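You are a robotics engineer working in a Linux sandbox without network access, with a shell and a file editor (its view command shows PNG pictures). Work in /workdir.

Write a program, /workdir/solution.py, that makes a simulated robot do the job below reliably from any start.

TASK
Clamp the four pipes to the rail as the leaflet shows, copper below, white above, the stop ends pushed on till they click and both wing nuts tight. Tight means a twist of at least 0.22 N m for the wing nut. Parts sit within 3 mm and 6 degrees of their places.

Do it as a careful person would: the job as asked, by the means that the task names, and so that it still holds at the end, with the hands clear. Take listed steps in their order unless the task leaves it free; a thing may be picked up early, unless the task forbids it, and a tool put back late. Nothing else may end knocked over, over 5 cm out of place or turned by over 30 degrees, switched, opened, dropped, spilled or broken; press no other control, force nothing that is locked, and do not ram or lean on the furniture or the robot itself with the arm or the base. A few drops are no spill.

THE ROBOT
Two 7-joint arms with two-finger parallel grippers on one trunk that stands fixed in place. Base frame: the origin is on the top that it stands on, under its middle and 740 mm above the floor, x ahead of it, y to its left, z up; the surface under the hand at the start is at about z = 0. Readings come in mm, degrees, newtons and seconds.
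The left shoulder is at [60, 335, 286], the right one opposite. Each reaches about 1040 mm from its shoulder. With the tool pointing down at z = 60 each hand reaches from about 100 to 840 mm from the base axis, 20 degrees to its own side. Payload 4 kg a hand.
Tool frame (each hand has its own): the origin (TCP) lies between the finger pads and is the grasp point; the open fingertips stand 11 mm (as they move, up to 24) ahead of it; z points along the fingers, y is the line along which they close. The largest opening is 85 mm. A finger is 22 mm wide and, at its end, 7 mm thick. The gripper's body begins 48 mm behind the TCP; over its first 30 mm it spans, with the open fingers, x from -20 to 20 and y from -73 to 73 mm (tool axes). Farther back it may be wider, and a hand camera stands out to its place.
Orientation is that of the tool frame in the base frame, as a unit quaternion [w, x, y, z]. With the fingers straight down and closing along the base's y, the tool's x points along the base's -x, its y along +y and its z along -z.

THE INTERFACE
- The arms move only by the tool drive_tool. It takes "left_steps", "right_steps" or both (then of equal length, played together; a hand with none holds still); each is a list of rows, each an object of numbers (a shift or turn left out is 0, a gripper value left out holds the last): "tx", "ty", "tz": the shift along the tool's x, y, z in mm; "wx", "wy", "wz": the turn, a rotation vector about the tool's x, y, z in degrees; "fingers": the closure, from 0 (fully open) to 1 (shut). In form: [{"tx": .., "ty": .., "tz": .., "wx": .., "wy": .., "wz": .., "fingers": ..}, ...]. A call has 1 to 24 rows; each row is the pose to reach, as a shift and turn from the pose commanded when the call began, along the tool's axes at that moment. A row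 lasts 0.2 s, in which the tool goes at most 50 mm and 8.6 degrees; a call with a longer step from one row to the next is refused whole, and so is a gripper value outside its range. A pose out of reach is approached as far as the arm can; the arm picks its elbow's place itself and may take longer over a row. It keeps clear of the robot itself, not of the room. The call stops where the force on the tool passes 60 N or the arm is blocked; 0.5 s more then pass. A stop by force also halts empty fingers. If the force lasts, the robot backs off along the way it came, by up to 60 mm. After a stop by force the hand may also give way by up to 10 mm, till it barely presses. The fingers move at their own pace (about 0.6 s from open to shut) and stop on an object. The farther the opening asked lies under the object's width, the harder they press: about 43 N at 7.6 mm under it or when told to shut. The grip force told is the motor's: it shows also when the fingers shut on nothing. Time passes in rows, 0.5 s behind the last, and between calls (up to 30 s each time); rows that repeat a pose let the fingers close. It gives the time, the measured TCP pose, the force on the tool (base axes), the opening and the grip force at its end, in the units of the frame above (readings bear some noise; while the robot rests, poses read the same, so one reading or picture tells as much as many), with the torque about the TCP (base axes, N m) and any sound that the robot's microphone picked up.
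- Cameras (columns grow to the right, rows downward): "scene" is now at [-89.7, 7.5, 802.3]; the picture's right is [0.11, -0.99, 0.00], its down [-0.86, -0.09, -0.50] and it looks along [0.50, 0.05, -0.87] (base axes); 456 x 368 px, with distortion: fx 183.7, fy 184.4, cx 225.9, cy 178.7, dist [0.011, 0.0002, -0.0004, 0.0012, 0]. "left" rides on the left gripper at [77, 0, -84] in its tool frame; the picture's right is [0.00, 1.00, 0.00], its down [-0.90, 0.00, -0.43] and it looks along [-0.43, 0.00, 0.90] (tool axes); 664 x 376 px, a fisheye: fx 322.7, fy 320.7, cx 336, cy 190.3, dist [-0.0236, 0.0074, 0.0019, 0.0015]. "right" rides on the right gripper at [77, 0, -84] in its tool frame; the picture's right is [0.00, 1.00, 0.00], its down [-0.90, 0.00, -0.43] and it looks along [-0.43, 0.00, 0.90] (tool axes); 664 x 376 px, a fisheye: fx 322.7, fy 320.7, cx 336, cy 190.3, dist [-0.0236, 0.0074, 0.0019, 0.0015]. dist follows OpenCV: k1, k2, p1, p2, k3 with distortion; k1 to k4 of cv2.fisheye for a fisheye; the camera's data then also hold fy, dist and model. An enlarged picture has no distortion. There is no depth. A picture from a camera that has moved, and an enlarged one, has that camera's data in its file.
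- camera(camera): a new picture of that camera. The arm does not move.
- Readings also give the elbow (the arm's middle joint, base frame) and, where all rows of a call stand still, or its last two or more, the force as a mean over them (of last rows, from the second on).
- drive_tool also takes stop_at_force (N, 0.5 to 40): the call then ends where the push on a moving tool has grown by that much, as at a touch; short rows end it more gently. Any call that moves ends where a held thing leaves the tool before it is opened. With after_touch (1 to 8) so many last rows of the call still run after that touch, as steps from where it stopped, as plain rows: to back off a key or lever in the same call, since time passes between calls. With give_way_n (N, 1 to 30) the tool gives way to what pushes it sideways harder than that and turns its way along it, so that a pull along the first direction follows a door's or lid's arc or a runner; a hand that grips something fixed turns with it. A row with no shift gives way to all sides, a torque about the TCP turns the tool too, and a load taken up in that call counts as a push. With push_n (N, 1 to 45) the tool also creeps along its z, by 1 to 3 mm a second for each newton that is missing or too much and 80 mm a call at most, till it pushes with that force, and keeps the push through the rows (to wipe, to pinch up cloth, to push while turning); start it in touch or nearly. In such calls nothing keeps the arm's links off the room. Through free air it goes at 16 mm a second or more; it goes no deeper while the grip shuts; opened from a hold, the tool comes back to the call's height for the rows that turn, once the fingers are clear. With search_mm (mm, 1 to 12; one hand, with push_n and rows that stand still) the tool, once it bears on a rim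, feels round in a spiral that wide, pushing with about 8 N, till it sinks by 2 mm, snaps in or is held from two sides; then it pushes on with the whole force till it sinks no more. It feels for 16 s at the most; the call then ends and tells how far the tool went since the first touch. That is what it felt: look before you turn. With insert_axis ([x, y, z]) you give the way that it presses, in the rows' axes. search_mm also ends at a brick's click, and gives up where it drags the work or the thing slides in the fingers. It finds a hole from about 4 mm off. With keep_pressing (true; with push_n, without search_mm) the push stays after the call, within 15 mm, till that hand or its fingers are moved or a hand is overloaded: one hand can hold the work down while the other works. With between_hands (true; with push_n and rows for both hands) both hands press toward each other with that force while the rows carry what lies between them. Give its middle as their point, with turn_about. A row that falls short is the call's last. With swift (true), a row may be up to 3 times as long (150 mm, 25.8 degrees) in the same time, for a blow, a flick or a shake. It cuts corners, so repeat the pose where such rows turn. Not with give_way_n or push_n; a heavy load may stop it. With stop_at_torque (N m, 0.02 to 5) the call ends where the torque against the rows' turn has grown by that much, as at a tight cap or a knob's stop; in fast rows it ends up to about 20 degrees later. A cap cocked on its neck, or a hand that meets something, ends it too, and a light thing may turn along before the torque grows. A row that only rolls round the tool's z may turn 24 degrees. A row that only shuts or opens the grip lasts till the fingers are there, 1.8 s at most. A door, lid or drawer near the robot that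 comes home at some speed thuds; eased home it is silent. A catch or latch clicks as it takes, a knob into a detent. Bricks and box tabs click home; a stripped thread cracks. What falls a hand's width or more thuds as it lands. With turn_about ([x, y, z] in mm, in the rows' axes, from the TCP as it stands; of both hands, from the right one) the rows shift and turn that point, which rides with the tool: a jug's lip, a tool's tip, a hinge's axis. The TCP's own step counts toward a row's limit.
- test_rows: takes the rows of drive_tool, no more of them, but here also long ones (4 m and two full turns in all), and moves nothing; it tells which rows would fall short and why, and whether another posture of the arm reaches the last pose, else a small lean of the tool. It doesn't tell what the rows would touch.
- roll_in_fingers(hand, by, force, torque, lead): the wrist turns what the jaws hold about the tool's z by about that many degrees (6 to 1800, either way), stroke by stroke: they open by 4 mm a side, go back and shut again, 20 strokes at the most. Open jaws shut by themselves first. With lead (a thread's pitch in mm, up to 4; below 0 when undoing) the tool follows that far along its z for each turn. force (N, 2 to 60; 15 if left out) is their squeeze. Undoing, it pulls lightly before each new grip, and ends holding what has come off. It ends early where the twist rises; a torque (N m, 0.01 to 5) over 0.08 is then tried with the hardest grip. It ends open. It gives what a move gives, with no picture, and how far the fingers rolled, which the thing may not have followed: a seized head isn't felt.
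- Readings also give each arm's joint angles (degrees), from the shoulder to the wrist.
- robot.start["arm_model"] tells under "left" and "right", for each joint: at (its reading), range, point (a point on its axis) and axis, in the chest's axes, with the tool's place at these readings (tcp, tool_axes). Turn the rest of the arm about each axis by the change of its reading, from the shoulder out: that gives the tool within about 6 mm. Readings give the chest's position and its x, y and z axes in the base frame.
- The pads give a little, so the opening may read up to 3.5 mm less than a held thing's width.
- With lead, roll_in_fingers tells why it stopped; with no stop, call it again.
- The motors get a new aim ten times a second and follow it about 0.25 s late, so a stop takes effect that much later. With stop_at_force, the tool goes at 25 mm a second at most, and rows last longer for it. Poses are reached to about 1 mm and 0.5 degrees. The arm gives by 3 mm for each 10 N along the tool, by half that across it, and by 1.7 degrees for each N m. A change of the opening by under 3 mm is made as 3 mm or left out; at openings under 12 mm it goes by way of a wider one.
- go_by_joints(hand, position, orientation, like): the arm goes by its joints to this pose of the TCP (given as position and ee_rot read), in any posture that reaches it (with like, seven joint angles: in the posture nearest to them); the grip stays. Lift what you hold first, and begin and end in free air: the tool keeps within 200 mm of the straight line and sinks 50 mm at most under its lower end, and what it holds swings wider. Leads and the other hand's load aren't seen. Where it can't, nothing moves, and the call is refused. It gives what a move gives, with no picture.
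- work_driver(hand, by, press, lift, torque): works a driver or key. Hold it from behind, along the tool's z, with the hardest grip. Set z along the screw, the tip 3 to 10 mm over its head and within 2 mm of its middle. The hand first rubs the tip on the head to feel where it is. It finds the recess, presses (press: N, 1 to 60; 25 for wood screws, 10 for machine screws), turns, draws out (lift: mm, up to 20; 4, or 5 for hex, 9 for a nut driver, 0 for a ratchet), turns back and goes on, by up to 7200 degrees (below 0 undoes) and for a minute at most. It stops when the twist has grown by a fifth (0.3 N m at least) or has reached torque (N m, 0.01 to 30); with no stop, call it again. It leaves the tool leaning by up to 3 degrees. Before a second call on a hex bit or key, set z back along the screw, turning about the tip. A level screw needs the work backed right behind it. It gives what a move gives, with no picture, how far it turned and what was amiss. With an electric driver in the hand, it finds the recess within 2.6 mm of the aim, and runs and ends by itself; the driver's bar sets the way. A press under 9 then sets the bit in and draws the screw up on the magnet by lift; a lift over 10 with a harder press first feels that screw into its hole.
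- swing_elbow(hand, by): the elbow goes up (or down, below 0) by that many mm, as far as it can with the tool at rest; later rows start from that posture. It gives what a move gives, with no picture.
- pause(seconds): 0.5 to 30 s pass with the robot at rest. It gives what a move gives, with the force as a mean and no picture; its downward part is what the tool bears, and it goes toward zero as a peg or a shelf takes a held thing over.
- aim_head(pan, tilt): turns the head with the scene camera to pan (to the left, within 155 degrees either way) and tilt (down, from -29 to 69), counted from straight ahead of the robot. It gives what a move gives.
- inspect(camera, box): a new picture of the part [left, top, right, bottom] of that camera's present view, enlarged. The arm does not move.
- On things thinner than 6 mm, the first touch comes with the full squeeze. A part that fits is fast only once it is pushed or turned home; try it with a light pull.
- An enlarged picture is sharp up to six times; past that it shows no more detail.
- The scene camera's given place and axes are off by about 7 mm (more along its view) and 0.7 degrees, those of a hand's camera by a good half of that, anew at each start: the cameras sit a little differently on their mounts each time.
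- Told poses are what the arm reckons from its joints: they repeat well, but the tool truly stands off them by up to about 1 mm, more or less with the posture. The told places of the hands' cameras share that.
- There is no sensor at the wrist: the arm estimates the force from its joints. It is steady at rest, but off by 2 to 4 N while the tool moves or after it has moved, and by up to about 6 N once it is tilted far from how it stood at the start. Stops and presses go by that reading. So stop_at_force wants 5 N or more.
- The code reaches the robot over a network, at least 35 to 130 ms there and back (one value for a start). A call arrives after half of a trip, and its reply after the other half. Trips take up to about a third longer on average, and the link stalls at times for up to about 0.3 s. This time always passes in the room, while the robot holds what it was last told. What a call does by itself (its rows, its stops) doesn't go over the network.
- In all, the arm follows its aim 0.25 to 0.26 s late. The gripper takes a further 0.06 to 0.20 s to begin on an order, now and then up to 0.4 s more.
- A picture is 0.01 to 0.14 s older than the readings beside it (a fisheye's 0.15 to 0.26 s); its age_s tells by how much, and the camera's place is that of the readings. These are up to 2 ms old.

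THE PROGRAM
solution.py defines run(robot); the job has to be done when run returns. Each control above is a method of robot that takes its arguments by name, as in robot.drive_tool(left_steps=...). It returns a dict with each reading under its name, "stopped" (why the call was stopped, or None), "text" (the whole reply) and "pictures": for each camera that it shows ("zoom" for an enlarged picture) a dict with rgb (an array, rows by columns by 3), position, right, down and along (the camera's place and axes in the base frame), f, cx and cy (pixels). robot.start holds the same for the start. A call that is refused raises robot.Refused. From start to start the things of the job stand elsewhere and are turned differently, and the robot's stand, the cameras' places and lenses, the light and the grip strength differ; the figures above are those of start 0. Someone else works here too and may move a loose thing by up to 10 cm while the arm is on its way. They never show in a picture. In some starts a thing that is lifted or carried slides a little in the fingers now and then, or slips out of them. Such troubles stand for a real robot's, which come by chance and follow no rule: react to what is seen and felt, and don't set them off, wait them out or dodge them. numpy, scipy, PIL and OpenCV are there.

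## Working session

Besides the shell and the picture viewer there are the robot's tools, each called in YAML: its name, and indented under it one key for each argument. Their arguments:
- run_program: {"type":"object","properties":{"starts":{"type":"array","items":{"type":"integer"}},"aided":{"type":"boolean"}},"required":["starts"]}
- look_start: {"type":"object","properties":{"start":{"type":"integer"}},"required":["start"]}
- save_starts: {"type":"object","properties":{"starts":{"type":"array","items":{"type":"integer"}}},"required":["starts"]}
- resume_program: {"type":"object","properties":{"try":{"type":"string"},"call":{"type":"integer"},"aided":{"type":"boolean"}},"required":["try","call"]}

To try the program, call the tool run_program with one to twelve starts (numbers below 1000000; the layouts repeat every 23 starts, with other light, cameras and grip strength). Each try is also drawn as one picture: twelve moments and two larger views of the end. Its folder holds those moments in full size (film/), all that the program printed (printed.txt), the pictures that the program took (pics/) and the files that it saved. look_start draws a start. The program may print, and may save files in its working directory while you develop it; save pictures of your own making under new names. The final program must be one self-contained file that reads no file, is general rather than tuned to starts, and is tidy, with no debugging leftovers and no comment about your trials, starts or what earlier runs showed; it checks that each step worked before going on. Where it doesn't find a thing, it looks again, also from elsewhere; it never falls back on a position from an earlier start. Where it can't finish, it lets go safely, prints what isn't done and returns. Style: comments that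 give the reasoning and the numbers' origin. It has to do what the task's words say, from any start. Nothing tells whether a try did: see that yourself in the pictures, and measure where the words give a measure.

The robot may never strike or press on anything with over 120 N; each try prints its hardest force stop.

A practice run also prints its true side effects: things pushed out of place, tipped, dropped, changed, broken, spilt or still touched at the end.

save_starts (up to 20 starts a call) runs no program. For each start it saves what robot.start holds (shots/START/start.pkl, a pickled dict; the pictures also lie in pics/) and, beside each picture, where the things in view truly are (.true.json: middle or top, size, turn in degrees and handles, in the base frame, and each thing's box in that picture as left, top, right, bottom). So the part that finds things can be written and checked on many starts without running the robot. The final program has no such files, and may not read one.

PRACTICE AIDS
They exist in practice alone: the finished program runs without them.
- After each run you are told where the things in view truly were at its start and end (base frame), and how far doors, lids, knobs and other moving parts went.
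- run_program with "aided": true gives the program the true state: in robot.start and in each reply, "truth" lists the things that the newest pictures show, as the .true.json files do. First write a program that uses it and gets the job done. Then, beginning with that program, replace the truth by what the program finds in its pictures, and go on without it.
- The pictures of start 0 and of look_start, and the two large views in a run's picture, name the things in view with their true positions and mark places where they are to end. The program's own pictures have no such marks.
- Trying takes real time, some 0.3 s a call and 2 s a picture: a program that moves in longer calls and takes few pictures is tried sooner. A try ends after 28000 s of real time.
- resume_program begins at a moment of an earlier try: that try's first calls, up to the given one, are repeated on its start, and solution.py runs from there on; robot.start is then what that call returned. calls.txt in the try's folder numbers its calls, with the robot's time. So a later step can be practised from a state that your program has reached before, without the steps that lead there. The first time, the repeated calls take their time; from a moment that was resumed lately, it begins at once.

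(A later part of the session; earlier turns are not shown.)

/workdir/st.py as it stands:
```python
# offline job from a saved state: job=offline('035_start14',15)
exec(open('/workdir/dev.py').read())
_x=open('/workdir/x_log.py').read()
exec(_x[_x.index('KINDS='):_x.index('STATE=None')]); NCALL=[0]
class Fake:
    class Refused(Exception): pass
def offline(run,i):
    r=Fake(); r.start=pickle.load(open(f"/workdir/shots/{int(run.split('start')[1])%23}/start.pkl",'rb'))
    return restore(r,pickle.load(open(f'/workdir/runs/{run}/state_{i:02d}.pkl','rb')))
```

```bash
cd /workdir && ls src && wc -l src/* && grep -n "def " src/*.py | head -220
```

```text
a_head.py
b_models.py
c_vision.py
d_maps.py
d_stray.py
e_arms.py
f_table.py
g_plans.py
h_job.py
i_steps.py
   109 src/a_head.py
   295 src/b_models.py
   176 src/c_vision.py
   189 src/d_maps.py
   111 src/d_stray.py
   354 src/e_arms.py
   131 src/f_table.py
   225 src/g_plans.py
   179 src/h_job.py
   641 src/i_steps.py
  2410 total
src/a_head.py:40:def pose(position=(0, 0, 0), turn=(0, 0, 0)):
src/a_head.py:48:def shift(x=0.0, y=0.0, z=0.0):
src/a_head.py:52:def spin(axis, angle):
src/a_head.py:56:def inverse(frame):
src/a_head.py:60:def apply(frame, points):
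src/a_head.py:64:def twist(frame):
src/a_head.py:69:def untwist(numbers):
src/a_head.py:73:def blend(start, end, share):
src/a_head.py:78:def level(frame):
src/a_head.py:83:def gap(first, second):
src/a_head.py:89:def heading(vector):
src/a_head.py:93:def wrap(angle, period=360):
src/a_head.py:97:def unit(vectors):
src/a_head.py:101:def grid(*axes):
src/a_head.py:106:def span(limit, step):
src/b_models.py:3:def line_samples(start, end, spacing):
src/b_models.py:10:def circle_samples(radius, height, spacing):
src/b_models.py:16:def moved_samples(frame, samples):
src/b_models.py:23:    def __init__(self, low, high, frame):
src/b_models.py:26:    def overshoot(self, points):
src/b_models.py:29:    def distance(self, points):
src/b_models.py:34:    def skin(self, spacing):
src/b_models.py:42:    def __init__(self, outline, bottom, top, frame=np.eye(4)):
src/b_models.py:46:    def loops(self):
src/b_models.py:49:    def contains(self, points):
src/b_models.py:58:    def edges(self, eye, spacing):
src/b_models.py:62:    def creases(self, spacing):
src/b_models.py:74:    def __init__(self, profile, frame=np.eye(4)):
src/b_models.py:79:    def overshoot(self, points):
src/b_models.py:82:    def skin(self, spacing):
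src/b_models.py:87:    def loops(self):
src/b_models.py:90:    def contains(self, points):
src/b_models.py:93:    def edges(self, eye, spacing):
src/b_models.py:106:def rectangle(x0, x1, y0, y1):
src/b_models.py:110:def block(x0, x1, y0, y1, z0, z1, frame=np.eye(4)):
src/b_models.py:114:def post(radius, bottom, top, frame=np.eye(4)):
src/b_models.py:121:    def __init__(self, solids, marks=(), spacing=2.0):
src/b_models.py:128:    def skins(self):
src/b_models.py:133:    def core(self):
src/b_models.py:142:    def edges(self, eye):
src/b_models.py:147:    def hides(self, points, eye):
src/b_models.py:170:    def points(self):
src/b_models.py:177:def clearance(points, bodies):
src/b_models.py:202:def grooved_side(height):
src/b_models.py:210:def plate_model(outline):
src/b_models.py:216:def rail_model():
src/b_models.py:236:    def __init__(self, name, colour, model, rests, twins=(), widths=None, dips=(0,), offsets=(0,),
src/b_models.py:281:def on_studs(kind, height, turn=FLAT):
src/b_models.py:285:def in_grooves(kind, height, x=0.0):
src/c_vision.py:6:    def __init__(self, data, correction=np.eye(4)):
src/c_vision.py:16:    def corrected(self, correction):
src/c_vision.py:22:    def eye(self):
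src/c_vision.py:25:    def project(self, points, frame=None):
src/c_vision.py:34:    def shows(self, pixels, margin=3):
src/c_vision.py:37:    def pixels_per_mm(self, point):
src/c_vision.py:40:    def blurred(self, blur):
src/c_vision.py:46:def tones(colours):
src/c_vision.py:52:def sample(image, pixels):
src/c_vision.py:57:def visible_edges(picture, model, frame, screens):
src/c_vision.py:75:def edge_offsets(picture, pixels, normals, reach):
src/c_vision.py:104:    def __init__(self, picture, model, guess, about, slack, screens=(), trials=None):
src/c_vision.py:125:    def placed(self, change):
src/c_vision.py:128:    def pixels(self, change):
src/c_vision.py:131:    def misfit(self, place, camera=None):
src/c_vision.py:136:    def best_trial(self, trials, slack):
src/c_vision.py:148:    def improve(self, reach, slack):
src/c_vision.py:159:def calibrate(fits, rail):
src/c_vision.py:162:    def unpack(numbers):
src/c_vision.py:166:    def misfit(numbers):
src/d_maps.py:8:def to_cells(points):
src/d_maps.py:12:def disc(radius):
src/d_maps.py:16:def halo(points, margin, count=48):
src/d_maps.py:26:def sort_colours(picture, pixels):
src/d_maps.py:46:    def __init__(self, picture, screens):
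src/d_maps.py:56:    def flat(self, points):
src/d_maps.py:61:    def cover(self, body, margin=4):
src/d_maps.py:71:    def share(self, *colours):
src/d_maps.py:74:    def filled(self, body, share):
src/d_maps.py:78:    def seeds(self, colour, region):
src/d_maps.py:85:    def match(self, kind, rest, seed, share, yellow):
src/d_maps.py:96:            def mean(image, cells):
src/d_maps.py:111:    def find(self, kinds, top, least=0.42):
src/d_maps.py:145:    def __init__(self, kind, place, trust=1.0, guesses=(), stray=False):
src/d_maps.py:149:    def body(self):
src/d_maps.py:153:    def core(self):
src/d_maps.py:157:    def rank(self):
src/d_maps.py:161:    def overlaps(self, other):
src/d_maps.py:167:def best_fit(picture, kind, guesses, screens=(), reach=4):
src/d_stray.py:12:    def __init__(self, picture, kind, top, things):
src/d_stray.py:33:    def fit(self, model, place, reach):
src/d_stray.py:41:def evidence(sightings, points):
src/d_stray.py:45:def stray_seeds(sightings, centre, count=3):
src/d_stray.py:57:def stray_guesses(sightings, model, seed, count=12):
src/d_stray.py:64:    def merit(turns, places):
src/d_stray.py:83:def agree(fits, place):
src/d_stray.py:85:    def misfit(change):
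src/d_stray.py:91:def find_stray(kind, sightings, centre):
src/e_arms.py:3:def tool_pose(position, yaw, pitch=0.0):
src/e_arms.py:8:def yaw_and_pitch(tool):
src/e_arms.py:21:def tip(opening):
src/e_arms.py:26:def finger_model(opening):
src/e_arms.py:38:def hand_model(opening):
src/e_arms.py:45:def lowest(tool, opening):
src/e_arms.py:50:def raised(frame, height):
src/e_arms.py:54:def at_height(frame, height):
src/e_arms.py:58:def creep(start, end, step):
src/e_arms.py:63:def sweep(start, goal, corners, turn, count):
src/e_arms.py:83:    def __init__(self, start, side, hurdles):
src/e_arms.py:90:    def reckon(self, joints):
src/e_arms.py:103:    def leeway(self, elbow, wrist):
src/e_arms.py:114:    def strain(self, joints, leeway):
src/e_arms.py:121:    def rehearse(self, joints, paths):
src/e_arms.py:137:    def elbow(self, tool):
src/e_arms.py:145:    def cost(self, tool):
src/e_arms.py:171:    def __init__(self, robot, readings, side, hurdles):
src/e_arms.py:184:    def call(self, control, **arguments):
src/e_arms.py:189:    def read(self, name):
src/e_arms.py:193:    def pose(self):
src/e_arms.py:197:    def opening(self):
src/e_arms.py:201:    def roll(self):
src/e_arms.py:206:    def leeway(self):
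src/e_arms.py:210:    def fingers(self):
src/e_arms.py:213:    def outline(self, opening):
src/e_arms.py:218:    def row(self, goal, opening=None):
src/e_arms.py:222:    def drive(self, path, opening=None, **options):
src/e_arms.py:240:    def mind_load(self):
src/e_arms.py:246:    def follow(self, goal, reply):
src/e_arms.py:260:    def move(self, path, opening=None):
src/e_arms.py:268:    def feel(self, goal, slow=4.0, beyond=0.0, force=6):
src/e_arms.py:281:    def grip(self, opening):
src/e_arms.py:285:    def close_on(self, width):
src/e_arms.py:293:    def leave(self, opening):
src/e_arms.py:299:    def rise(self, height=HOVER):
src/e_arms.py:305:    def reaches(self, path):
src/e_arms.py:317:    def bearing(self, point):
src/e_arms.py:320:    def lift_elbow(self, tolerance):
src/e_arms.py:326:    def swing_elbow(self, rise):
src/e_arms.py:330:    def lookout(self, point, yaw, pitch, distance, aside=0):
src/e_arms.py:335:    def develop(self, data):
src/e_arms.py:340:    def look(self):
src/e_arms.py:343:    def look_at(self, body, margin=12):
src/f_table.py:20:    def __init__(self):
src/f_table.py:27:    def assembly(self, rail=None, without=None):
src/f_table.py:32:    def bodies(self, without=None, trust=0):
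src/f_table.py:36:    def things(self):
src/f_table.py:43:    def workspace(self):
src/f_table.py:47:    def finished(self):
src/f_table.py:51:    def missing(self, kinds):
src/f_table.py:55:    def map(self, view):
src/f_table.py:66:    def find_leaflet(self):
src/f_table.py:85:    def note(self, view):
src/f_table.py:99:    def holds(self, part):
src/f_table.py:102:    def add(self, part):
src/f_table.py:114:    def free_spots(self, origin):
src/g_plans.py:10:def tippings(kind):
src/g_plans.py:16:def same_way_up(first, second):
src/g_plans.py:20:def placements(kind, place, goal):
src/g_plans.py:25:def on_wings(kind, width):
src/g_plans.py:30:def grasp_at(point, yaw, pitch, dip, width):
src/g_plans.py:37:def plain_grasps(kind):
src/g_plans.py:47:def lifting_grasps(kind, place):
src/g_plans.py:68:def tipping_grasps(kind, place, moves):
src/g_plans.py:93:def turns_needed(kind, place, goal, most=2):
src/g_plans.py:100:def room(tool, width, bodies, margins=(20, 12, 8)):
src/g_plans.py:114:def is_shallow(plan):
src/g_plans.py:123:def cheapest(candidates, complete):
src/g_plans.py:138:    def __init__(self, table, arms):
src/g_plans.py:142:    def strain(self, arm, tool):
src/g_plans.py:147:    def options(self, part, goal, fitters):
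src/g_plans.py:155:            def plan(cost, grasp, hold, width, placement, last_pitch, breadth=None):
src/g_plans.py:172:    def choose(self, parts, goal, fitters):
src/g_plans.py:174:        def complete(plan):
src/g_plans.py:186:    def must_move(self, part, goal):
src/g_plans.py:194:    def parking(self, arm, pitch, goal, fitters):
src/g_plans.py:202:        def on_table(pitch):
src/g_plans.py:213:        def complete(plan):
src/h_job.py:16:    def __init__(self, robot):
src/h_job.py:27:    def other(self, arm):
src/h_job.py:32:    def route(self, arm, goal, then, opening):
src/h_job.py:71:    def travel(self, arm, goal, then=(), alone=True, opening=WIDE_OPEN):
src/h_job.py:91:    def go_to_any(self, arm, goals):
src/h_job.py:98:    def go_over(self, arm, point, pitches, distance):
src/h_job.py:103:    def carrying_height(self, arm, tool):
src/h_job.py:109:    def park(self, arm):
src/h_job.py:118:    def tour(self, looks):
src/h_job.py:126:    def view(self, picture, fingers):
src/h_job.py:131:    def survey(self):
src/h_job.py:154:    def search(self, tours, kinds):
src/h_job.py:163:    def calibrate(self, arm):
src/i_steps.py:3:    def look_about(self, arm, point):
src/i_steps.py:9:    def look_for_stray(self, kind, point):
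src/i_steps.py:27:    def recover(self, kind):
src/i_steps.py:39:    def examine(self, arm, part):
src/i_steps.py:61:    def look_closer(self, part):
src/i_steps.py:69:    def plan_for(self, parts, goal, fitters):
src/i_steps.py:78:    def approach(self, plan):
src/i_steps.py:92:    def take(self, plan, goal, fitters):
src/i_steps.py:104:    def fetch(self, kind, goal, fitters):
src/i_steps.py:116:    def clear_workspace(self):
src/i_steps.py:132:    def pick(self, plan):
src/i_steps.py:162:    def check_load(self, arm):
src/i_steps.py:183:    def set_down(self, arm, pitch, goal=None, fitters=()):
src/i_steps.py:216:    def bring(self, plan, place):
src/i_steps.py:228:    def under_studs(self, arm, place):
src/i_steps.py:232:    def place_of(self, plan):
src/i_steps.py:236:    def seat(self, arm, target):
src/i_steps.py:245:    def thread(self, plan):
src/i_steps.py:263:    def lay(self, plan):
src/i_steps.py:269:    def regrip(self, arm, grasp, kind, alone=True, margin=10):
src/i_steps.py:278:    def hold(self, pipe, alone):
src/i_steps.py:284:    def release(self, pipe, grasp):
src/i_steps.py:290:    def pipe_for(self, goal):
src/i_steps.py:294:    def push_on(self, plan):
src/i_steps.py:316:    def push_home(self, pipe):
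src/i_steps.py:337:    def drive_both(self, goals):
src/i_steps.py:344:    def turn(self, arm, axis, angle, lead=0.0, step=22.0, **options):
src/i_steps.py:348:            def after(part):
src/i_steps.py:362:    def screw_on(self, plan):
src/i_steps.py:386:    def grip_anew(self, arm, axis, angle):
src/i_steps.py:392:    def tighten(self, arm, axis, seated):
```

```bash
cd /workdir && cat src/i_steps.py | sed -n 1,345p
```

```text
    # ---- taking and leaving parts

    def look_about(self, arm, point):
        """Bring the list of loose parts up to date round a point."""
        with contextlib.suppress(OutOfReach):
            self.go_over(arm, point, (-20, 0, 20), 330)
        self.table.note(self.view(arm.look(), arm.fingers))

    def look_for_stray(self, kind, point):
        """Look from all round a point for a part that has fallen onto something."""
        arm, sightings = min(self.arms, key=lambda arm: gap(arm.aim, shift(*point))[0]), []
        point = np.r_[point[:2], 40]
        for roll in (60, 180, 300, 120, 240):
            with contextlib.suppress(OutOfReach):
                if len(sightings) < 3:
                    yaw = arm.bearing(point) + roll
                    self.go_to_any(arm, [arm.lookout(point, yaw, pitch, 320) for pitch in (0, 12)])
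                    picture = arm.look_at(Body(Model([post(FALL, 0, 1)]), shift(*point)), 30)
                    things = self.table.things() + [(arm.fingers, "dark")]
                    sightings.append(Sighting(picture, kind, self.table.top, things))
                    keep_sighting(kind, point, picture, self.table.things() + [(arm.fingers, "dark")])
        part = find_stray(kind, sightings, point) if len(sightings) > 1 else None
        if part:
            self.table.loose = [other for other in self.table.loose
                                if other.trust > CERTAIN or not part.overlaps(other)] + [part]

    def recover(self, kind):
        """Search for as long as a part of this kind is missing: where it went astray, all over the
        table, and on the rail."""
        self.searches += len(self.table.missing([kind]))
        if self.searches > MOST_SEARCHES:
            raise Hopeless(f"no {kind.name} is in sight and within reach")
        if self.table.missing([kind]) and kind in self.mishaps:
            self.look_for_stray(kind, self.mishaps[kind])
        self.search([FIRST_LOOKS] + MORE_LOOKS, [kind])
        if self.table.missing([kind]):
            self.look_for_stray(kind, self.table.rail[:3, 3])

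    def examine(self, arm, part):
        """Measure a part from close by. If it isn't as expected, see what is there instead."""
        picture, screens = arm.look_at(part.body, 15), [arm.fingers] + ROBOT_BODIES
        fit = best_fit(picture, part.kind, [part.pose] + part.guesses, screens, 8)
        if fit.support < 0.75 and part.kind in SMALL:
            guesses = [pose(part.pose[:3, 3] * (1, 1, 0), Z * yaw) @ rest
                       for rest in part.kind.rests for yaw in (0, 30, 60)]
            fit = best_fit(picture, part.kind, [fit.pose] + guesses, screens, 15)
        log("examine", part.kind.name, fit.support, twist(inverse(part.pose) @ fit.pose), fit=fit)
        if fit.support > 0.6:
            part.pose, part.trust, part.guesses = fit.pose, 1.0, []
            return True
        self.table.loose.remove(part)
        self.look_about(arm, part.pose[:3, 3])
        # If it seems from afar to be just there again, it doesn't lie flat, or it is something else.
        doubles = [other for other in self.table.loose if other.kind is part.kind and other.trust < 1
                   and gap(other.pose, part.pose)[0] < 12]
        self.table.loose = [other for other in self.table.loose if other not in doubles]
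        if part.trust > SURE and self.table.missing([part.kind]):
            self.look_for_stray(part.kind, part.pose[:3, 3])
        return False

    def look_closer(self, part):
        """Examine a part from nearly straight above, with whichever hand gets there."""
        for arm in sorted(self.arms, key=lambda arm: gap(arm.aim, part.pose)[0]):
            with contextlib.suppress(OutOfReach):
                self.go_over(arm, part.pose[:3, 3], (-20, -5), 280)
                return self.examine(arm, part)
        return False

    def plan_for(self, parts, goal, fitters):
        """The best plan for one of some parts, or None. From afar a part may be misplaced by 15 mm,
        and so only seem to leave no room for the fingers."""
        plan = self.planner.choose(parts, goal, fitters)
        for part in parts:
            if plan is None and part.trust < 1 and part in self.table.loose and self.look_closer(part):
                plan = self.planner.choose([part], goal, fitters)
        return plan

    def approach(self, plan):
        """Go to where the part is seen well: over the grasp, or for a pipe higher up and crosswise."""
        arm, place = plan.arm, plan.part.pose
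        try:
            if plan.part.kind.model is PIPE_MODEL:
                self.go_to_any(arm, [arm.lookout(place[:3, 3], heading(place[:3, 0]) + turn, pitch, 250)
                                     for turn in (-90, 90) for pitch in (-15, 10)])
            else:
                self.travel(arm, raised(plan.grasp, HOVER), then=[plan.grasp])
        except OutOfReach:
            self.planner.barred.append((arm, plan.grasp))
            return False
        return True

    def take(self, plan, goal, fitters):
        """Measure a plan's part, plan again, and pick it up. Returns the new plan if the part is ready to
        be fitted; one that had to be tipped or moved is set down again."""
        arm, part = plan.arm, plan.part
        if part.stray or self.approach(plan) and self.examine(arm, part):
            plan = self.planner.choose([part], goal, fitters)
            if plan and plan.arm is arm and self.pick(plan):
                if plan.placement is not None:
                    return plan
                self.set_down(arm, plan.last_pitch, goal, fitters)
        return None

    def fetch(self, kind, goal, fitters):
        """Take a part in a grasp that suits its place."""
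        for _ in range(16):
            plan = self.plan_for([part for part in self.table.loose if part.kind is kind], goal, fitters)
            if plan is None:
                self.table.loose = [part for part in self.table.loose if part.kind is not kind]
                self.planner.barred = []
                self.recover(kind)
            elif plan := self.take(plan, goal, fitters):
                return plan
        raise Setback(f"no {kind.name} could be got ready")

    def clear_workspace(self):
        """Move away the loose parts that lie too near the rail, while they can still be got at."""
        goals, stuck = dict(reversed(STEPS[len(self.table.fitted):])), []
        for _ in range(12):
            part = next((part for part in self.table.loose if part.kind in goals and part not in stuck
                         and (part.stray or len(self.table.fitted) >= 2)    # the lowest clamps are in nobody's way
                         and self.planner.must_move(part, goals[part.kind])), None)
            if part is None:
                return
            log("clear", part.kind.name, (inverse(self.table.rail) @ part.pose)[:3, 3], part.trust)
            if plan := self.plan_for([part], goals[part.kind], ()):
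                self.take(plan, goals[part.kind], ())
            else:
                log("STUCK")
                stuck.append(part)

    def pick(self, plan):
        arm, part = plan.arm, plan.part
        log("pick", arm.side, part.kind.name, plan.cost, plan.grasp[:3, 3], np.array(yaw_and_pitch(plan.grasp)), plan.opening, plan.placement is not None)
        self.handled, hover = part.kind, raised(plan.grasp, HOVER)
        try:
            self.travel(arm, hover, then=[plan.grasp, raised(plan.grasp, 70)], opening=plan.opening)
        except OutOfReach:
            self.planner.barred.append((arm, plan.grasp))
            return False
        arm.move([raised(plan.grasp, 55)])
        if is_shallow(plan):
            # The fingertips find what it lies on, and rise by a little more than they sink as they close.
            sinking = lowest(plan.grasp, plan.opening) - lowest(plan.grasp, plan.width)
            short = arm.feel(raised(plan.grasp, -sinking - 0.5), beyond=3, force=5)
            arm.move([at_height(arm.aim, arm.pose[2, 3] + sinking + 0.3)])
        else:
            short = arm.feel(plan.grasp, force=8)
        log("  short", short, arm.read("wrist_force"))
        self.table.loose.remove(part)
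        self.planner.barred.append((arm, plan.grasp))   # if it fails, the next try is to differ
        if short > 2.5:
            raise Setback(f"the {arm.side} hand met something on its way to the {part.kind.name}")
        if part.kind is NUT:    # fingers that snap shut may flick it away
            arm.grip(plan.width - 3)
        arm.close_on(plan.width)
        self.planner.barred.pop()
        arm.load, arm.pitch = Part(part.kind, plan.hold), yaw_and_pitch(plan.grasp)[1]
        arm.rise(self.carrying_height(arm, arm.aim) if plan.placement is None else HOVER)
        return True

    def check_load(self, arm):
        """Measure how the part sits in the hand. It can only slide and turn in the plane of the pads."""
        load = arm.load
        picture = arm.look_at(Body(load.kind.model, arm.pose @ load.pose), 15)
        tool = picture.told @ inverse(arm.mount)
        body, about = Body(load.kind.model, tool @ load.pose), tool @ shift(z=12)
        along = FIXED if body.model is PIPE_MODEL else 6    # a pipe's ends are out of sight
        # The search also goes a little sideways, by as much as the camera's calibration may be off.
        trials = grid(span(along, along / 4) if along > 1 else [0], span(1.6, 0.8), span(6, 1.5), [0], span(12, 3), [0])
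        fits = [Fit(picture, *body, about, [along / 2, 1, 3, FIXED, 5, FIXED], [arm.fingers], choice)
                for choice in (None, trials)]
        fit = fits[int(fits[1].support > fits[0].support + 0.03)]
        log("in hand", load.kind.name, fit.support, fit.change, arm.opening, fit=fit)
        if fit.support < 0.4:
            raise Setback(f"the {load.kind.name} has shifted in the {arm.side} hand")
        change, sight = fit.change * (1, 0, 1, 0, 1, 0), unit((load.pose - arm.mount)[:3, 3] * (1, 0, 1))
        # Only its size tells how far the part is from the camera, and that is good to about 2 percent.
        if abs(change[:3] @ sight) < 2.5:
            change[:3] -= sight * (change[:3] @ sight)
        load.pose = inverse(tool) @ fit.placed(change)

    def set_down(self, arm, pitch, goal=None, fitters=()):
        """Put the load on a free spot of the table."""
        for _ in range(4):
            plan = self.planner.parking(arm, pitch, goal, fitters)
            if plan is None:
                break
            log("set down", plan.cost, plan.part.pose[:3, 3], np.array(yaw_and_pitch(plan.grasp)))
            try:
                self.travel(arm, raised(plan.grasp, self.carrying_height(arm, plan.grasp)), then=[plan.grasp])
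            except OutOfReach:
                self.planner.barred.append((arm, plan.grasp))
                continue
            try:
                self.check_load(arm)
                doubt = 8
            except Setback:
                doubt = 40
            target = plan.grasp @ plan.hold @ inverse(arm.load.pose)
            target = raised(target, max(-lowest(target, arm.width), 0))
            arm.move([raised(target, 50)])
            short = arm.feel(target, beyond=7, force=5)
            log("  short", short, arm.read("wrist_force"))
            if -6 < short < doubt:  # it bears on the table, rather than on nothing or on another thing
                self.table.loose.append(plan.part)
                arm.leave(plan.opening)
                return
            arm.move([raised(target, HOVER)])
            self.table.note(self.view(arm.look(), arm.fingers))
            self.table.unfit.append(plan.part.body)
        raise Setback("there is no room to set a part down")

    # ---- fitting parts

    def bring(self, plan, place):
        """Carry the load to over its place, and return the tool's pose that puts it there."""
        arm = plan.arm
        target = place @ inverse(arm.load.pose)
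        try:
            self.travel(arm, raised(target, self.under_studs(arm, place) + 22), then=[target])
        except OutOfReach:
            self.planner.barred.append((arm, target))
            raise
        self.check_load(arm)
        return place @ inverse(arm.load.pose)

    def under_studs(self, arm, place):
        """How far the load's bottom is below the studs' tips, once it is in its place."""
        return arm.rail[2, 3] + STUD_TOP - apply(place, arm.load.kind.model.points)[:, 2].min()

    def place_of(self, plan):
        """Where the load is to be, as the arm reckons it. A pipe or stop end keeps its roll."""
        return plan.arm.rail @ plan.placement

    def seat(self, arm, target):
        """Lower the load till it bears, and leave it. That has to be at the right height, but for
        the few millimetres that it may have slid in the fingers."""
        short = arm.feel(target, beyond=4)
        log("  seat", short, arm.read("wrist_force"))
        if not -3.5 < short < 7.5:
            raise Setback(f"the {arm.load.kind.name} came to rest {short:.0f} mm off its height")
        arm.leave(room(target, arm.width, self.table.assembly(arm.rail), (12, 8))[1])

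    def thread(self, plan):
        """Put a clamp or a cover over its stud. If it lands on the stud's tip, try round about."""
        arm, place = plan.arm, self.place_of(plan)
        self.bring(plan, place)
        height = self.under_studs(arm, place)
        for nudge in NUDGES:
            target = shift(*nudge) @ place @ inverse(arm.load.pose)
            arm.move([raised(target, height + 6)])
            short = arm.feel(raised(target, height - 6), slow=10)
            log("  entry", nudge, short, arm.read("wrist_force"))
            if short < 2:
                # Fingertips that reach past a cover meet the clamp below; it drops the rest of the way.
                floor = arm.rail[2, 3] + STUD_TOP - height
                return self.seat(arm, raised(target, max(floor - lowest(target, arm.width), 0)))
            arm.move([raised(arm.aim, 8)])
            self.check_load(arm)
        raise Setback(f"the {arm.load.kind.name} doesn't go over the stud")

    def lay(self, plan):
        """Lay a pipe in its grooves. If it is tilted a little, they right it as it is let go."""
        target = self.bring(plan, self.place_of(plan))
        plan.arm.move([raised(target, 25)])
        self.seat(plan.arm, target)

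    def regrip(self, arm, grasp, kind, alone=True, margin=10):
        """Grip a part that is on the rail."""
        width = kind.widths[1]
        self.travel(arm, raised(grasp, HOVER), then=[grasp], alone=alone, opening=width + margin)
        arm.move([raised(grasp, 40)])
        if arm.feel(grasp, force=8) > 2.5:
            raise Setback(f"the {arm.side} hand met something on its way to the {kind.name}")
        arm.close_on(width)

    def hold(self, pipe, alone):
        """Grip a pipe in the clamps. 30 mm off its middle and leaning by 8 degrees, the hand is
        clear of both the nearer stud and the hand at the stop end."""
        grasp = self.holder.rail @ pipe.pose @ tool_pose((-30, 0, 0), 0, 8) @ shift(z=PIPE_RADIUS - 1.5 - tip(22))
        self.regrip(self.holder, grasp, pipe.kind, alone)

    def release(self, pipe, grasp):
        """Slide a held pipe along its grooves to its place, and let go."""
        self.holder.move([shift(*-pipe.pose[0, 3] * self.holder.rail[:3, 0]) @ grasp] * 2)
        pipe.pose[0, 3] = 0
        self.holder.leave(32)

    def pipe_for(self, goal):
        return next(part for part in self.table.fitted if part.kind.model is PIPE_MODEL
                    and np.allclose(part.pose[1:3, 3], goal[1:3, 3]))

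    def push_on(self, plan):
        """Bring a stop end's mouth over its pipe, which the other hand holds, and push it home."""
        arm, pipe = plan.arm, self.pipe_for(plan.placement)
        # Its mouth begins 5 mm before the pipe's end, and it goes on by 22 mm.
        place = arm.rail @ shift(pipe.pose[0, 3] + 27) @ plan.placement
        self.bring(plan, place)
        self.hold(pipe, alone=False)
        for nudge in NUDGES:
            self.check_load(arm)
            start = shift(*arm.rail[:3, 1:3] @ nudge) @ place @ inverse(arm.load.pose)
            if gap(arm.aim, start)[0] > 40:
                arm.move([raised(start, 40)])
                if arm.feel(start, force=8) > 2:
                    raise Setback("something is in the stop end's way")
            arm.move([start])
            short = arm.feel(shift(*-11 * arm.rail[:3, 0]) @ start, slow=11)
            log("  mouth", nudge, short, arm.read("wrist_force"))
            if short < 3:
                return self.push_home(pipe)
            arm.move([start])
        raise Setback("the stop end doesn't go over the pipe")

    def push_home(self, pipe):
        """Push till the click; push fits take up to 45 N. The arms give by about 5 mm and a degree
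        for 10 N, so each step also makes up for what they have given."""
        arm, holder, way = self.pusher, self.holder, -self.pusher.rail[:3, 0]
        # A wrist joint bears 9 N m, or 30 N at the fingers. With the elbow aside, two of them share the load.
        arm.swing_elbow(-70)
        goals, grasp, arm.load = {hand: hand.pose for hand in self.arms}, holder.aim, None
        for _ in range(24):
            goals[arm] = shift(*way * (way @ (arm.pose - goals[arm])[:3, 3] + 4)) @ goals[arm]
            reply = self.drive_both({hand: blend(hand.pose, goal, 0.75) @ inverse(hand.pose) @ hand.aim
                                     for hand, goal in goals.items()})
            push, self.fast = -way @ arm.read("wrist_force"), "snap" in str(reply.get("heard"))
            log("  push", way @ (arm.pose - holder.pose)[:3, 3], push, way @ holder.read("wrist_force"), twist(inverse(goals[arm]) @ arm.pose), twist(inverse(goals[holder]) @ holder.pose), reply.get("heard"), reply["stopped"])
            if self.fast or push > 50 or reply["stopped"] or arm.opening < 20:
                break
        self.fast |= "snap" in str(self.drive_both({hand: hand.pose for hand in self.arms}).get("heard"))
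        arm.leave(38)
        self.release(pipe, grasp)
        if not self.fast:
            raise Setback("the stop end didn't click")

    def drive_both(self, goals):
        steps = {f"{arm.side}_steps": [arm.row(goal)] * 2 for arm, goal in goals.items()}
        reply = self.arms[0].call("drive_tool", **steps)
        for arm, goal in goals.items():
            arm.aim = arm.pose if reply["stopped"] else goal
        return reply

    def turn(self, arm, axis, angle, lead=0.0, step=22.0, **options):
        """Turn the hand clockwise about an upright axis, following a thread. Returns the angle turned."""
```

```bash
cd /workdir && cat src/i_steps.py | sed -n 345,641p
```

```text
        """Turn the hand clockwise about an upright axis, following a thread. Returns the angle turned."""
        turned, about = 0.0, shift(*axis)
        for size in np.diff(np.linspace(0, angle, int(abs(angle) / min(170, 22 * step)) + 2)):
            def after(part):
                return shift(z=-lead * part / 360) @ about @ spin(Z, -part) @ inverse(about) @ arm.aim

            rows = [arm.row(after(part)) for part in np.linspace(0, size, int(abs(size) / step) + 2)[1:]]
            reply = arm.call("drive_tool", **{f"{arm.side}_steps": rows + rows[-1:]}, **options)
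            size -= wrap(heading(arm.pose[:3, 0]) - heading(after(size)[:3, 0])) if reply["stopped"] else 0
            arm.aim, turned = after(size), turned + size
            if reply["stopped"]:
                break
            if arm.leeway < 50:     # the elbow takes a share of the turn, and sinks
                arm.lift_elbow(25)
        arm.mind_load()
        return turned

    def screw_on(self, plan):
        """Start a wing nut on its stud, and then turn it down."""
        arm, place = plan.arm, self.place_of(plan)
        seated = self.bring(plan, place)[2, 3]
        meeting = seated + self.under_studs(arm, place)     # the hand's height as the nut meets the stud
        for nudge in NUDGES[:7]:
            axis = place[:2, 3] + nudge
            arm.move([shift(*(axis - (arm.aim @ arm.load.pose)[:2, 3])) @ at_height(arm.aim, meeting + 8)])
            self.turn(arm, axis, arm.roll - 330)
            short = arm.feel(at_height(arm.aim, meeting), slow=5, beyond=4, force=5)
            arm.drive([at_height(arm.aim, arm.pose[2, 3] - 1.2)])
            log("  touch", nudge, short, arm.pose[2, 3], arm.read("wrist_force"))
            self.turn(arm, axis, 300, LEAD)
            # A nut that has taken the thread holds the hand back from rising.
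            height = arm.pose[2, 3]
            arm.drive([at_height(arm.aim, height + 3)])
            log("  pull", height, arm.pose[2, 3], arm.read("wrist_force"), arm.read("moment"))
            if arm.pose[2, 3] < height + 1.3:
                arm.load = None
                arm.drive([at_height(arm.aim, height)])
                # A touch is good to about a millimetre; beyond that, the nut has slid in the fingers.
                return self.tighten(arm, axis, seated + short - np.clip(short, -1.5, 1))
        raise Setback("the wing nut doesn't take the thread")

    def grip_anew(self, arm, axis, angle):
        """Take a new grip on a nut, half a turn further round."""
        arm.grip(56)    # the wings span 42 mm
        self.turn(arm, axis, angle)
        arm.close_on(NUT.widths[1])

    def tighten(self, arm, axis, seated):
        """Turn a nut in strokes of half a turn till it is tight; the hand is then at the height `seated`."""
        idle = [0]      # what the twist reads while the nut runs free
        while arm.aim[2, 3] > seated - 3:
            if arm.roll < 168:
                self.grip_anew(arm, axis, -180)
            stroke, near = min(arm.roll - 12, 180), arm.aim[2, 3] < seated + 2
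            stroke -= self.turn(arm, axis, stroke, LEAD, 9 if near else 22, stop_at_torque=0.5)
            log("  stroke", stroke, arm.roll, arm.pose[2, 3] - seated, arm.aim[2, 3] - seated, arm.opening, arm.read("wrist_force"), arm.read("moment"), arm.read("elbow").round())
            twists = [arm.read("moment")[2]]
            idle += twists if stroke < 1 and arm.aim[2, 3] > seated + 0.7 else []
            while stroke > 1:
                stroke -= self.turn(arm, axis, min(4, stroke), LEAD)
                twists.append(arm.read("moment")[2])
                log("    ", stroke, arm.read("moment"), np.mean(idle))
                if np.mean(twists[-2:]) - np.mean(idle) > TIGHT:
                    if arm.aim[2, 3] > seated + 2.5:
                        raise Setback("the wing nut is stuck above its seat")
                    self.fast, self.wings = True, heading((inverse(arm.rail) @ arm.pose)[:3, 0])
                    return arm.leave(56)
        raise Setback("the wing nut doesn't get tight")

    # ---- checking and mending

    def overlook(self):
        """Bring either hand to where its camera sees the whole rail, and return its arm."""
        for arm in (self.nearest, self.other(self.nearest)):
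            point, yaw = apply(arm.rail, (0, 0, 40)), heading(arm.rail[:3, 0])
            with contextlib.suppress(OutOfReach):
                self.go_to_any(arm, [arm.lookout(point, yaw + turn, pitch, 300)
                                     for turn in (-90, 90) for pitch in (0, -15)])
                return arm
        raise Hopeless("neither hand can get over the rail")

    def sight_rail(self, newcomers=()):
        """A picture of the whole rail, the rail's pose in it, and the fingers that hide some of it."""
        arm = self.overlook()
        picture = arm.look_at(Body(RAIL.model, arm.rail), 60)
        screens = [Body(part.kind.model, arm.rail @ part.pose) for part in [*self.table.fitted, *newcomers]]
        fit = Fit(picture, RAIL.model, arm.rail, arm.rail, [1.5, 1.5, 0.5, FIXED, FIXED, 0.3], screens + [arm.fingers])
        return picture, fit.pose, arm.fingers

    def measure(self, part, picture, rail, fingers):
        """Correct the pose of a part on the rail, if it is seen there. From above, heights are hard to see;
        they are felt as a part is put on."""
        places, screens = [rail @ part.pose], self.table.assembly(rail, part) + [fingers]
        if part.kind is NUT:    # it may stand at any height and turn of its thread
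            places = [places[0] @ spin(Z, yaw) for yaw in range(0, 180, 15)]
            slack, trials = [0.7, 0.7, 6, FIXED, FIXED, 10], grid([0], [0], range(0, 9, 2), [0], [0], span(6, 3))
        elif part.kind.is_round:
            slack, trials = [15, 1, FIXED, FIXED, FIXED, 0.3], grid(span(30, 1), [0], [0], [0], [0], [0])
        else:
            slack, trials = [1, 1, 0.3, 0.3, 0.3, 10], grid([0], [0], [0], [0], [0], span(20, 2))
        fit = max((Fit(picture, part.kind.model, place, pose(place[:3, 3], rail[:3, :3]), slack, screens, trials)
                   for place in places), key=lambda fit: fit.support)
        # The part below may have much the same outline, but not the same colour.
        colours = sort_colours(picture, picture.project(apply(fit.pose, part.kind.model.core))[None])
        log("review", part.kind.name, fit.support, colours[part.kind.colours[0]].mean(), fit.change, fit=fit)
        if fit.support < (0.3 if part.kind is NUT else 0.4) or colours[part.kind.colours[0]].mean() < 0.4:
            return False
        seen = inverse(rail) @ fit.pose
        part.pose = shift(seen[0, 3] - part.pose[0, 3]) @ part.pose if part.kind.is_round else seen
        return True

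    def review(self, kind, goal):
        """See how a new part sits on the rail, and add it to the fitted parts if it is there."""
        part = Part(kind, goal)
        sight = self.sight_rail([part])
        if self.measure(part, *sight):
            self.table.fitted.append(part)
        if kind is STOP_END:
            self.measure(self.pipe_for(goal), *sight)
        return part if part in self.table.fitted else None

    def in_place(self, part, goal):
        """Within half of what the task allows. A bare pipe is centred anyway after its stop end is on."""
        if part.kind.is_round:
            return abs(self.pipe_for(goal).pose[0, 3]) < (1.5 if part.kind is STOP_END else 5)
        return gap(part.pose, goal)[1] < 3

    def straighten(self, part, goal):
        """Slide a pipe to the middle. A clamp or a cover turns on its stud as the fingers close on it."""
        if part.kind.is_round:
            self.hold(self.pipe_for(goal), alone=True)
            return self.release(self.pipe_for(goal), self.holder.aim)
        arm = self.nearest
        self.regrip(arm, self.grasp_on_rail(arm, part, goal), part.kind, margin=20)
        arm.leave(part.kind.widths[1] + 10)

    def grasp_on_rail(self, arm, part, place):
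        """The best grasp on a part that is on the rail. A cover is taken by an end, clear of a nut's wings."""
        grasps = [(cost, raised(level(arm.rail @ place) @ relative, 1))
                  for cost, relative, suits in plain_grasps(part.kind)
                  if suits and (part.kind is not COVER or abs(relative[0, 3]) > 25)]
        return min(grasps, key=lambda pair: pair[0] + self.planner.strain(arm, pair[1])
                   + room(pair[1], part.kind.widths[1], self.table.assembly(arm.rail, part), (12,))[0])[1]

    def fasten(self, part, goal):
        """Go on with a nut or a stop end that is on, but not yet fast."""
        arm = self.nearest if part.kind is NUT else self.pusher
        grasp = self.grasp_on_rail(arm, part, part.pose)
        if part.kind is NUT:
            self.regrip(arm, grasp, NUT, margin=38)
            self.tighten(arm, (arm.rail @ goal)[:2, 3], grasp[2, 3] + goal[2, 3] - part.pose[2, 3])
        else:
            self.travel(arm, raised(grasp, HOVER), then=[grasp], opening=38)
            self.hold(self.pipe_for(goal), alone=False)
            self.regrip(arm, grasp, STOP_END, alone=False)
            self.push_home(self.pipe_for(goal))

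    def let_go(self):
        """After a setback, free the hands and lift them. A load is set down on a free spot,
        or failing that on whatever is below it."""
        for arm in sorted(self.arms, key=lambda arm: arm.load is not None):
            with contextlib.suppress(Setback):
                if not arm.load:
                    arm.grip(min(max(arm.opening, arm.width) + 10, WIDE_OPEN))
                arm.drive([raised(arm.aim, np.clip(HOVER + 90 - arm.aim[2, 3], 0, HOVER + 20))])
                if arm.load:
                    self.set_down(arm, arm.pitch)
            with contextlib.suppress(Setback):
                if arm.load:
                    arm.feel(at_height(arm.aim, 20))
                    arm.leave(arm.width + 10)

    def regroup(self):
        """After a setback, see what has become of the place where it happened."""
        arm = min(self.arms, key=lambda arm: arm.aim[2, 3])
        spot = self.mishaps[self.handled] = arm.aim[:3, 3]
        self.let_go()
        self.look_about(arm, spot)

    def fit(self, kind, goal, part=None):
        """Carry out one step, or finish it for a part that is on, and go on trying till it is seen to be done."""
        self.fast, ways = False, {STOP_END: self.push_on, NUT: self.screw_on, COPPER: self.lay, WHITE: self.lay}
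        for _ in range(10):
            try:
                if part is None:
                    self.fast = kind not in (STOP_END, NUT)
                    self.clear_workspace()
                    plan = self.fetch(kind, goal, [self.pusher] if kind is STOP_END else self.arms)
                    ways.get(kind, self.thread)(plan)
                elif self.fast:
                    self.straighten(part, goal)
                else:
                    self.fasten(part, goal)
            except Setback as setback:
                print(f"Setback: {setback}.")
                log("SETBACK", setback)
                self.regroup()
            self.table.fitted = [other for other in self.table.fitted if other is not part]
            if kind is NUT and self.fast:   # grey on a grey cover, it is better felt than seen
                return self.table.fitted.append(Part(kind, pose(goal[:3, 3], Z * self.wings)))
            part = self.review(kind, goal)
            if part is None:
                self.recover(self.handled or kind)
            elif self.fast and self.in_place(part, goal):
                return
        raise Hopeless(f"the {kind.name} couldn't be fitted")

    # ---- the last check

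    def find_jolted(self):
        """The covers and stop ends that are off their places by over three quarters of what the task allows.
        A stop end is seen better than its pipe, and tells where that is."""
        sight = self.sight_rail()
        return [(part, goal) for part, (kind, goal) in zip(self.table.fitted, STEPS)
                if kind in (COVER, STOP_END) and self.measure(part, *sight)
                and (gap(part.pose, goal)[1] > 4.5 if kind is COVER else gap(part.pose, goal)[0] > 2.25)]

    def slacken(self, nut):
        """Undo a nut by half a millimetre."""
        arm = self.nearest
        axis = (arm.rail @ nut.pose)[:2, 3]
        self.regrip(arm, self.grasp_on_rail(arm, nut, nut.pose), NUT, margin=38)
        if arm.roll > 195:
            self.grip_anew(arm, axis, 180)
        nut.pose = raised(nut.pose @ spin(Z, 150), 0.5)
        self.turn(arm, axis, -150, LEAD)
        arm.leave(56)

    def push_back(self, stop_end, goal):
        """Push a pipe in its clamps to the middle, by the end that stands out. The fingertips, 14 mm apart,
        meet that end's rim, and the hand leans away from a pipe above."""
        offset = (stop_end.pose - goal)[0, 3]
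        end = goal @ (shift(14) if offset > 0 else shift(-PIPE_END - goal[0, 3]) @ ABOUT)
        touch, start = (end @ tool_pose((back, 0, -2), 0, -15) @ shift(-PAD, 0, -tip(14))
                        for back in (0, abs(offset) + 6))
        arm = min(self.arms, key=lambda arm: self.planner.strain(arm, arm.rail @ start))
        self.travel(arm, raised(arm.rail @ start, HOVER), then=[arm.rail @ start], opening=14)
        if arm.feel(arm.rail @ start, force=8) > 2.5:
            raise Setback(f"the {arm.side} hand met something on its way to a pipe's end")
        arm.feel(arm.rail @ touch, slow=abs(offset) + 6, force=10)
        arm.move([arm.rail @ start])
        arm.rise()

    def true_up(self):
        """A nut may jolt the parts under it as it comes down on them. If so, both nuts are slackened, and
        done up again once those parts have been put right, from the top down."""
        for _ in range(4):
            jolted, nuts = self.find_jolted(), self.table.fitted[-2:]
            if not jolted:
                return
            try:
                for nut in nuts:
                    self.slacken(nut)
                for part, goal in reversed(jolted):
                    (self.straighten if part.kind is COVER else self.push_back)(part, goal)
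            except Setback as setback:
                print(f"Setback: {setback}.")
                self.let_go()
            for nut, (kind, goal) in zip(nuts, STEPS[-2:]):
                self.fit(kind, goal, nut)
        raise Hopeless("a cover or a pipe doesn't stay in its place")

    @property
    def nearest(self):
        return min(self.arms, key=lambda arm: gap(arm.aim, self.table.rail)[0])

    @property
    def pusher(self):
        """The arm toward which the rail's arrow points."""
        return max(self.arms, key=lambda arm: arm.chain.shoulder @ self.table.rail[:3, 0])

    @property
    def holder(self):
        return self.other(self.pusher)


LEAD = 1.25     # of the studs' M8 thread
TIGHT = 0.46    # N m; the 0.22 that is asked, and 2.5 times the noise in a mean of two readings
# Where to try next if a part misses its stud or pipe; the holes leave about a millimetre of play.
NUDGES = [np.zeros(2)] + [radius * np.array([np.cos(angle), np.sin(angle)])
                          for radius, count in ((1.3, 6), (2.6, 12)) for angle in np.arange(count) * 2 * np.pi / count]


def run(robot):
    job, done = Job(robot), 0
    try:
        job.survey()
        for kind, goal in STEPS:
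            job.fit(kind, goal)
            done += 1
        job.true_up()
    except (Setback, Hopeless, robot.Refused) as reason:
        print(f"Giving up: {reason}. Not fitted: {', '.join(kind.name for kind, _ in STEPS[done:]) or 'nothing'}.")
        job.let_go()
    for arm in job.arms:
        with contextlib.suppress(Setback):
            job.park(arm)
```

```bash
cd /workdir && cat x_log.py && cat replay.py && tail -5 runs/054_start23014/calls.txt | cut -c1-300 && wc -l runs/054_start23014/calls.txt && cat runs/054_start23014/printed.txt && ls runs/054_start23014
```

```text
import pickle, time, traceback
np.set_printoptions(precision=2,suppress=True,linewidth=200)
LIMIT=3600; VERBOSE=True; JOB=[None]; NCALL=[0]; T0=time.time()
import builtins
def print(*a,**k):
    with open('log.txt','a') as f: builtins.print(*a,file=f)
    if str(a[0]).startswith(('Setback','SETBACK','Giving')) or 'DONE' in a[1:2] or 'STUCK' in a[1:2]: builtins.print(NCALL[0],*a)
def log(*a,fit=None):
    a=[str(x).replace("np.float32","").replace("np.float64","") if isinstance(x,list) else x for x in a]
    j=JOB[0]
    if a[0]=='  leeway' and a[2]>35 or a[0]=='  carry' and not a[1]: return
    print(f"[{NCALL[0]} {j.arms[0].readings['time_s']:.0f}s]",*[round(float(x),2) if isinstance(x,(float,np.floating)) else x for x in a],flush=True)
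    if fit is not None:
        im=fit.picture.rgb[:,:,::-1].copy(); w=getattr(fit,'weights',np.zeros(len(fit.points)))
        if len(w)!=len(fit.points): w=np.zeros(len(fit.points))
        for p,q in zip(fit.pixels(fit.change) if len(w) else [],w): cv2.circle(im,(int(p[0]*16),int(p[1]*16)),16,(255,255,0) if q>.5 else (0,0,255),-1,cv2.LINE_AA,4)
        keepfit(fit); cv2.imwrite(f"fit_{NCALL[0]:04d}.jpg",im)
_oi=Fit.__init__
def _ni(self,*a): self.args=a; _oi(self,*a)
Fit.__init__=_ni
def mname(m):
    for k in [RAIL,*NEEDED]:
        if k.model is m: return k.name
    for o in range(90):
        if finger_model(o) is m: return o
def keepfit(f):
    p,m,g,ab,sl,*r=f.args
    pickle.dump(dict(png=cv2.imencode('.png',p.rgb)[1],pic={k:v for k,v in vars(p).items() if k not in ('rgb','blurs')},model=mname(m),rest=(g,ab,sl),
       screens=[(mname(b[0]),b[1]) for b in (r[0] if r else []) if mname(b[0]) is not None],trials=r[1] if len(r)>1 else None),open(f'fit_{NCALL[0]:04d}.pkl','wb'))
class Counted:
    def __init__(s,r): s.r=r; s.start=r.start; s.Refused=r.Refused
    def __getattr__(s,n):
        def f(**k):
            NCALL[0]+=1
            out=getattr(s.r,n)(**k)
            if out.get('time_s',0)>s.start['time_s']+LIMIT: raise Hopeless('TEST TIME LIMIT')
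            if n!='test_rows' and (out.get('heard') or out.get('stopped') and 'stop_at' not in str(k.keys())): print('   !!',NCALL[0],n,out.get('heard'),out.get('stopped'))
            if n=='test_rows' and 'every row' not in out['text']: print('   ??',NCALL[0],out['text'][:170]) if 'debug' not in globals() else 0
            if n=='drive_tool' and VERBOSE and ('short' in out['text'] or 'reach' in out['text']): print('   ~~',NCALL[0],out['text'][:300].replace('\n',' '),out['left_joint angles'],out['right_joint angles'],out['right_elbow'],out['left_elbow'])
            if n!='test_rows' and JOB[0] and 'right_elbow' in out:
                a=JOB[0].arms[1]; t=pose(out['right_position'],Rotation.from_quat(np.roll(out['right_ee_rot'],-1)).as_matrix())
                lw=a.chain.leeway(np.array(out['right_elbow'])-a.chain.shoulder,apply(t,-310*Z)-a.chain.shoulder)
                if lw<22 and n!='inspect': print('   LW',NCALL[0],n,round(float(lw),1),np.round(out['right_elbow']),(a.chain.shoulder+a.chain.elbow(t)[0]).round())
            return out
        return f
KINDS={k.name:k for k in NEEDED}
def save(job,i):
    T=job.table; pk=lambda ps:[(p.kind.name,p.pose,p.trust,p.guesses) for p in ps]
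    pickle.dump(dict(i=i,call=NCALL[0],bare=np.packbits(T.wood>0),top=np.packbits(T.top),rail=T.rail,leaflet=[(b.model.solids[0].low,b.model.solids[0].high,b.pose) for b in T.leaflet],
      stands=[(b.model is RACK,b.pose) for b in T.stands],loose=pk(T.loose),fitted=pk(T.fitted),arms=[(a.correction,a.rail,a.mount,a.aim,None,{k:v for k,v in a.lens.items() if k!='rgb'}) for a in job.arms]),open(f'state_{i:02d}.pkl','wb'))
    print('SAVED',i,'call',NCALL[0],'cpu',round(time.process_time()),'wall',round(time.time()-T0))
def restore(robot,d):
    st=robot.start; st.setdefault('pictures',{})
    for side,a in zip(('left','right'),d['arms']): st['pictures'][side]=dict(a[5],rgb=np.zeros((376,664,3),np.uint8))
    job=Job(robot); T=job.table; sh=T.wood.shape; up=lambda ps:[Part(KINDS[n],p,t,g) for n,p,t,g in ps]
    T.wood=np.unpackbits(d['bare'])[:T.wood.size].reshape(sh)*1.0; T.top=np.unpackbits(d['top'])[:T.wood.size].reshape(sh); T.rail=d['rail']
    T.leaflet[:]=[Body(LEAFLET,level(p@spin(Y,50))@spin(Y,-61)) for l,h,p in d['leaflet']]; T.stands=[Body(RACK if r else BATTEN,p) for r,p in d['stands']]
    T.loose,T.fitted=up(d['loose']),up(d['fitted'])
    for a,x in zip(job.arms,d['arms']): a.correction,a.rail,a.mount,a.aim=x[:4]
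    for a in job.arms: a.aim=a.pose if a.aim is None else a.aim
    NCALL[0]=d['call']
    return job
STATE=None
def run(robot):
    if "debug" in globals(): return debug(robot)
    robot=Counted(robot); first=0
    if STATE:
        import base64,zlib; d=pickle.loads(zlib.decompress(base64.b64decode(STATE))); JOB[0]=job=restore(robot,d); first=d['i']
    else:
        JOB[0]=job=Job(robot); job.survey()
        for a in job.arms: log('cal',twist(a.correction),twist(a.rail))
        for p in job.table.loose: log(' ',p.kind.name,p.pose[:3,3].round(),p.trust)
    for i,(kind,goal) in list(enumerate(STEPS))[first:]:
        save(job,i)
        try: job.fit(kind,goal)
        except (Setback,Hopeless) as e: traceback.print_exc(); print('SETBACK',e); return
    save(job,18)
    try: job.true_up()
    except (Setback,Hopeless) as e: traceback.print_exc(); print('SETBACK',e); return
    for a in job.arms:
        with contextlib.suppress(Setback): job.park(a)
    log('DONE')
def keep_sighting(kind,point,picture,things):
    out=[]
    for (m,p),c in things:
        out.append((mname(m) if mname(m) is not None else ('robot',[b.model for b in ROBOT_BODIES].index(m)) if m in [b.model for b in ROBOT_BODIES] else ('leaf',m.solids[0].low,m.solids[0].high),p,c))
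    pickle.dump(dict(kind=kind.name,point=point,png=cv2.imencode('.png',picture.rgb)[1],pic={k:v for k,v in vars(picture).items() if k not in ('rgb','blurs')},things=out),open(f'sight_{NCALL[0]:04d}.pkl','wb'))
    cv2.imwrite(f'sight_{NCALL[0]:04d}.jpg',picture.rgb[:,:,::-1])
# replay the survey of a run offline from its pictures: python replay.py run
exec(open('/workdir/st.py').read())
import re
def pics(run):
    return sorted([f for f in glob.glob(f'runs/{run}/pics/*.png') if '/000' not in f],key=lambda f:int(re.search(r'(\d+)_',f.split('pics/')[1])[1]))
def replay(run,verbose=True):
    lay=int(run.split('start')[1])%23
    r=Fake(); r.start=pickle.load(open(f"/workdir/shots/{lay}/start.pkl",'rb')); j=Job(r); rails=[]; P=pics(run); shots=[]
    while 'zoom' not in P[0]:
        f=P.pop(0); p=Picture(loadpic(f)); a=j.arms['right' in f]; fin=Body(finger_model(85),p.told@inverse(a.mount))
        shots.append((a,p,fin,f)); rails+=j.view(p,fin).find([RAIL],j.table.top)
    T=j.table; T.rail=max(rails,key=lambda p:p.trust).pose
    last=shots[-1][0]
    for a in (last,j.other(last)):
        fits=[]
        for _ in range(4):
            p=Picture(loadpic(P.pop(0)))
            fits.append(Fit(p,RAIL.model,T.rail,T.rail,[9,9,7,1,1,2],[],grid(span(18,1.5),span(18,1.5),span(9,4.5),[0],[0],span(1.5,.75))))
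        a.correction,a.rail=calibrate([f for f in fits if f.support>.55],T.rail); T.rail=a.rail
    T.wood[:]=0
    views=[(j.view(p.corrected(a.correction),fin),f) for a,p,fin,f in shots]; T.find_leaflet()
    def show(f):
        if verbose: print(os.path.basename(f),[(p.kind.name[:5],*p.pose[:2,3].round().astype(int).tolist(),round(float(p.trust),2)) for p in T.loose if p.kind in SMALL or p.trust<SURE],'missing',[k.name for k in T.missing(NEEDED)])
    for v,f in views: T.note(v); show(f)
    while 'zoom' not in P[0]:
        f=P.pop(0); a=j.arms['right' in f]; p=Picture(loadpic(f),a.correction); fin=Body(finger_model(85),p.told@inverse(a.mount))
        T.note(j.view(p,fin)); show(f)
    return j
if __name__=='__main__':
    j=replay(sys.argv[1]); print(twist(j.table.rail))
    for p in j.table.loose: print(p.kind.name,p.pose[:3,3].round(),round(p.trust,2),p.pose[2,:3])
846 1384.5 s test_rows
847 1387.7 s drive_tool
848 1387.8 s inspect
849 1388.3 s test_rows
850 1392.2 s drive_tool
850 runs/054_start23014/calls.txt
Setback: the right hand closed to 0 mm instead of 30.
calls.txt
film
film.png
pics
printed.txt
solution.py
state_17.pkl
```

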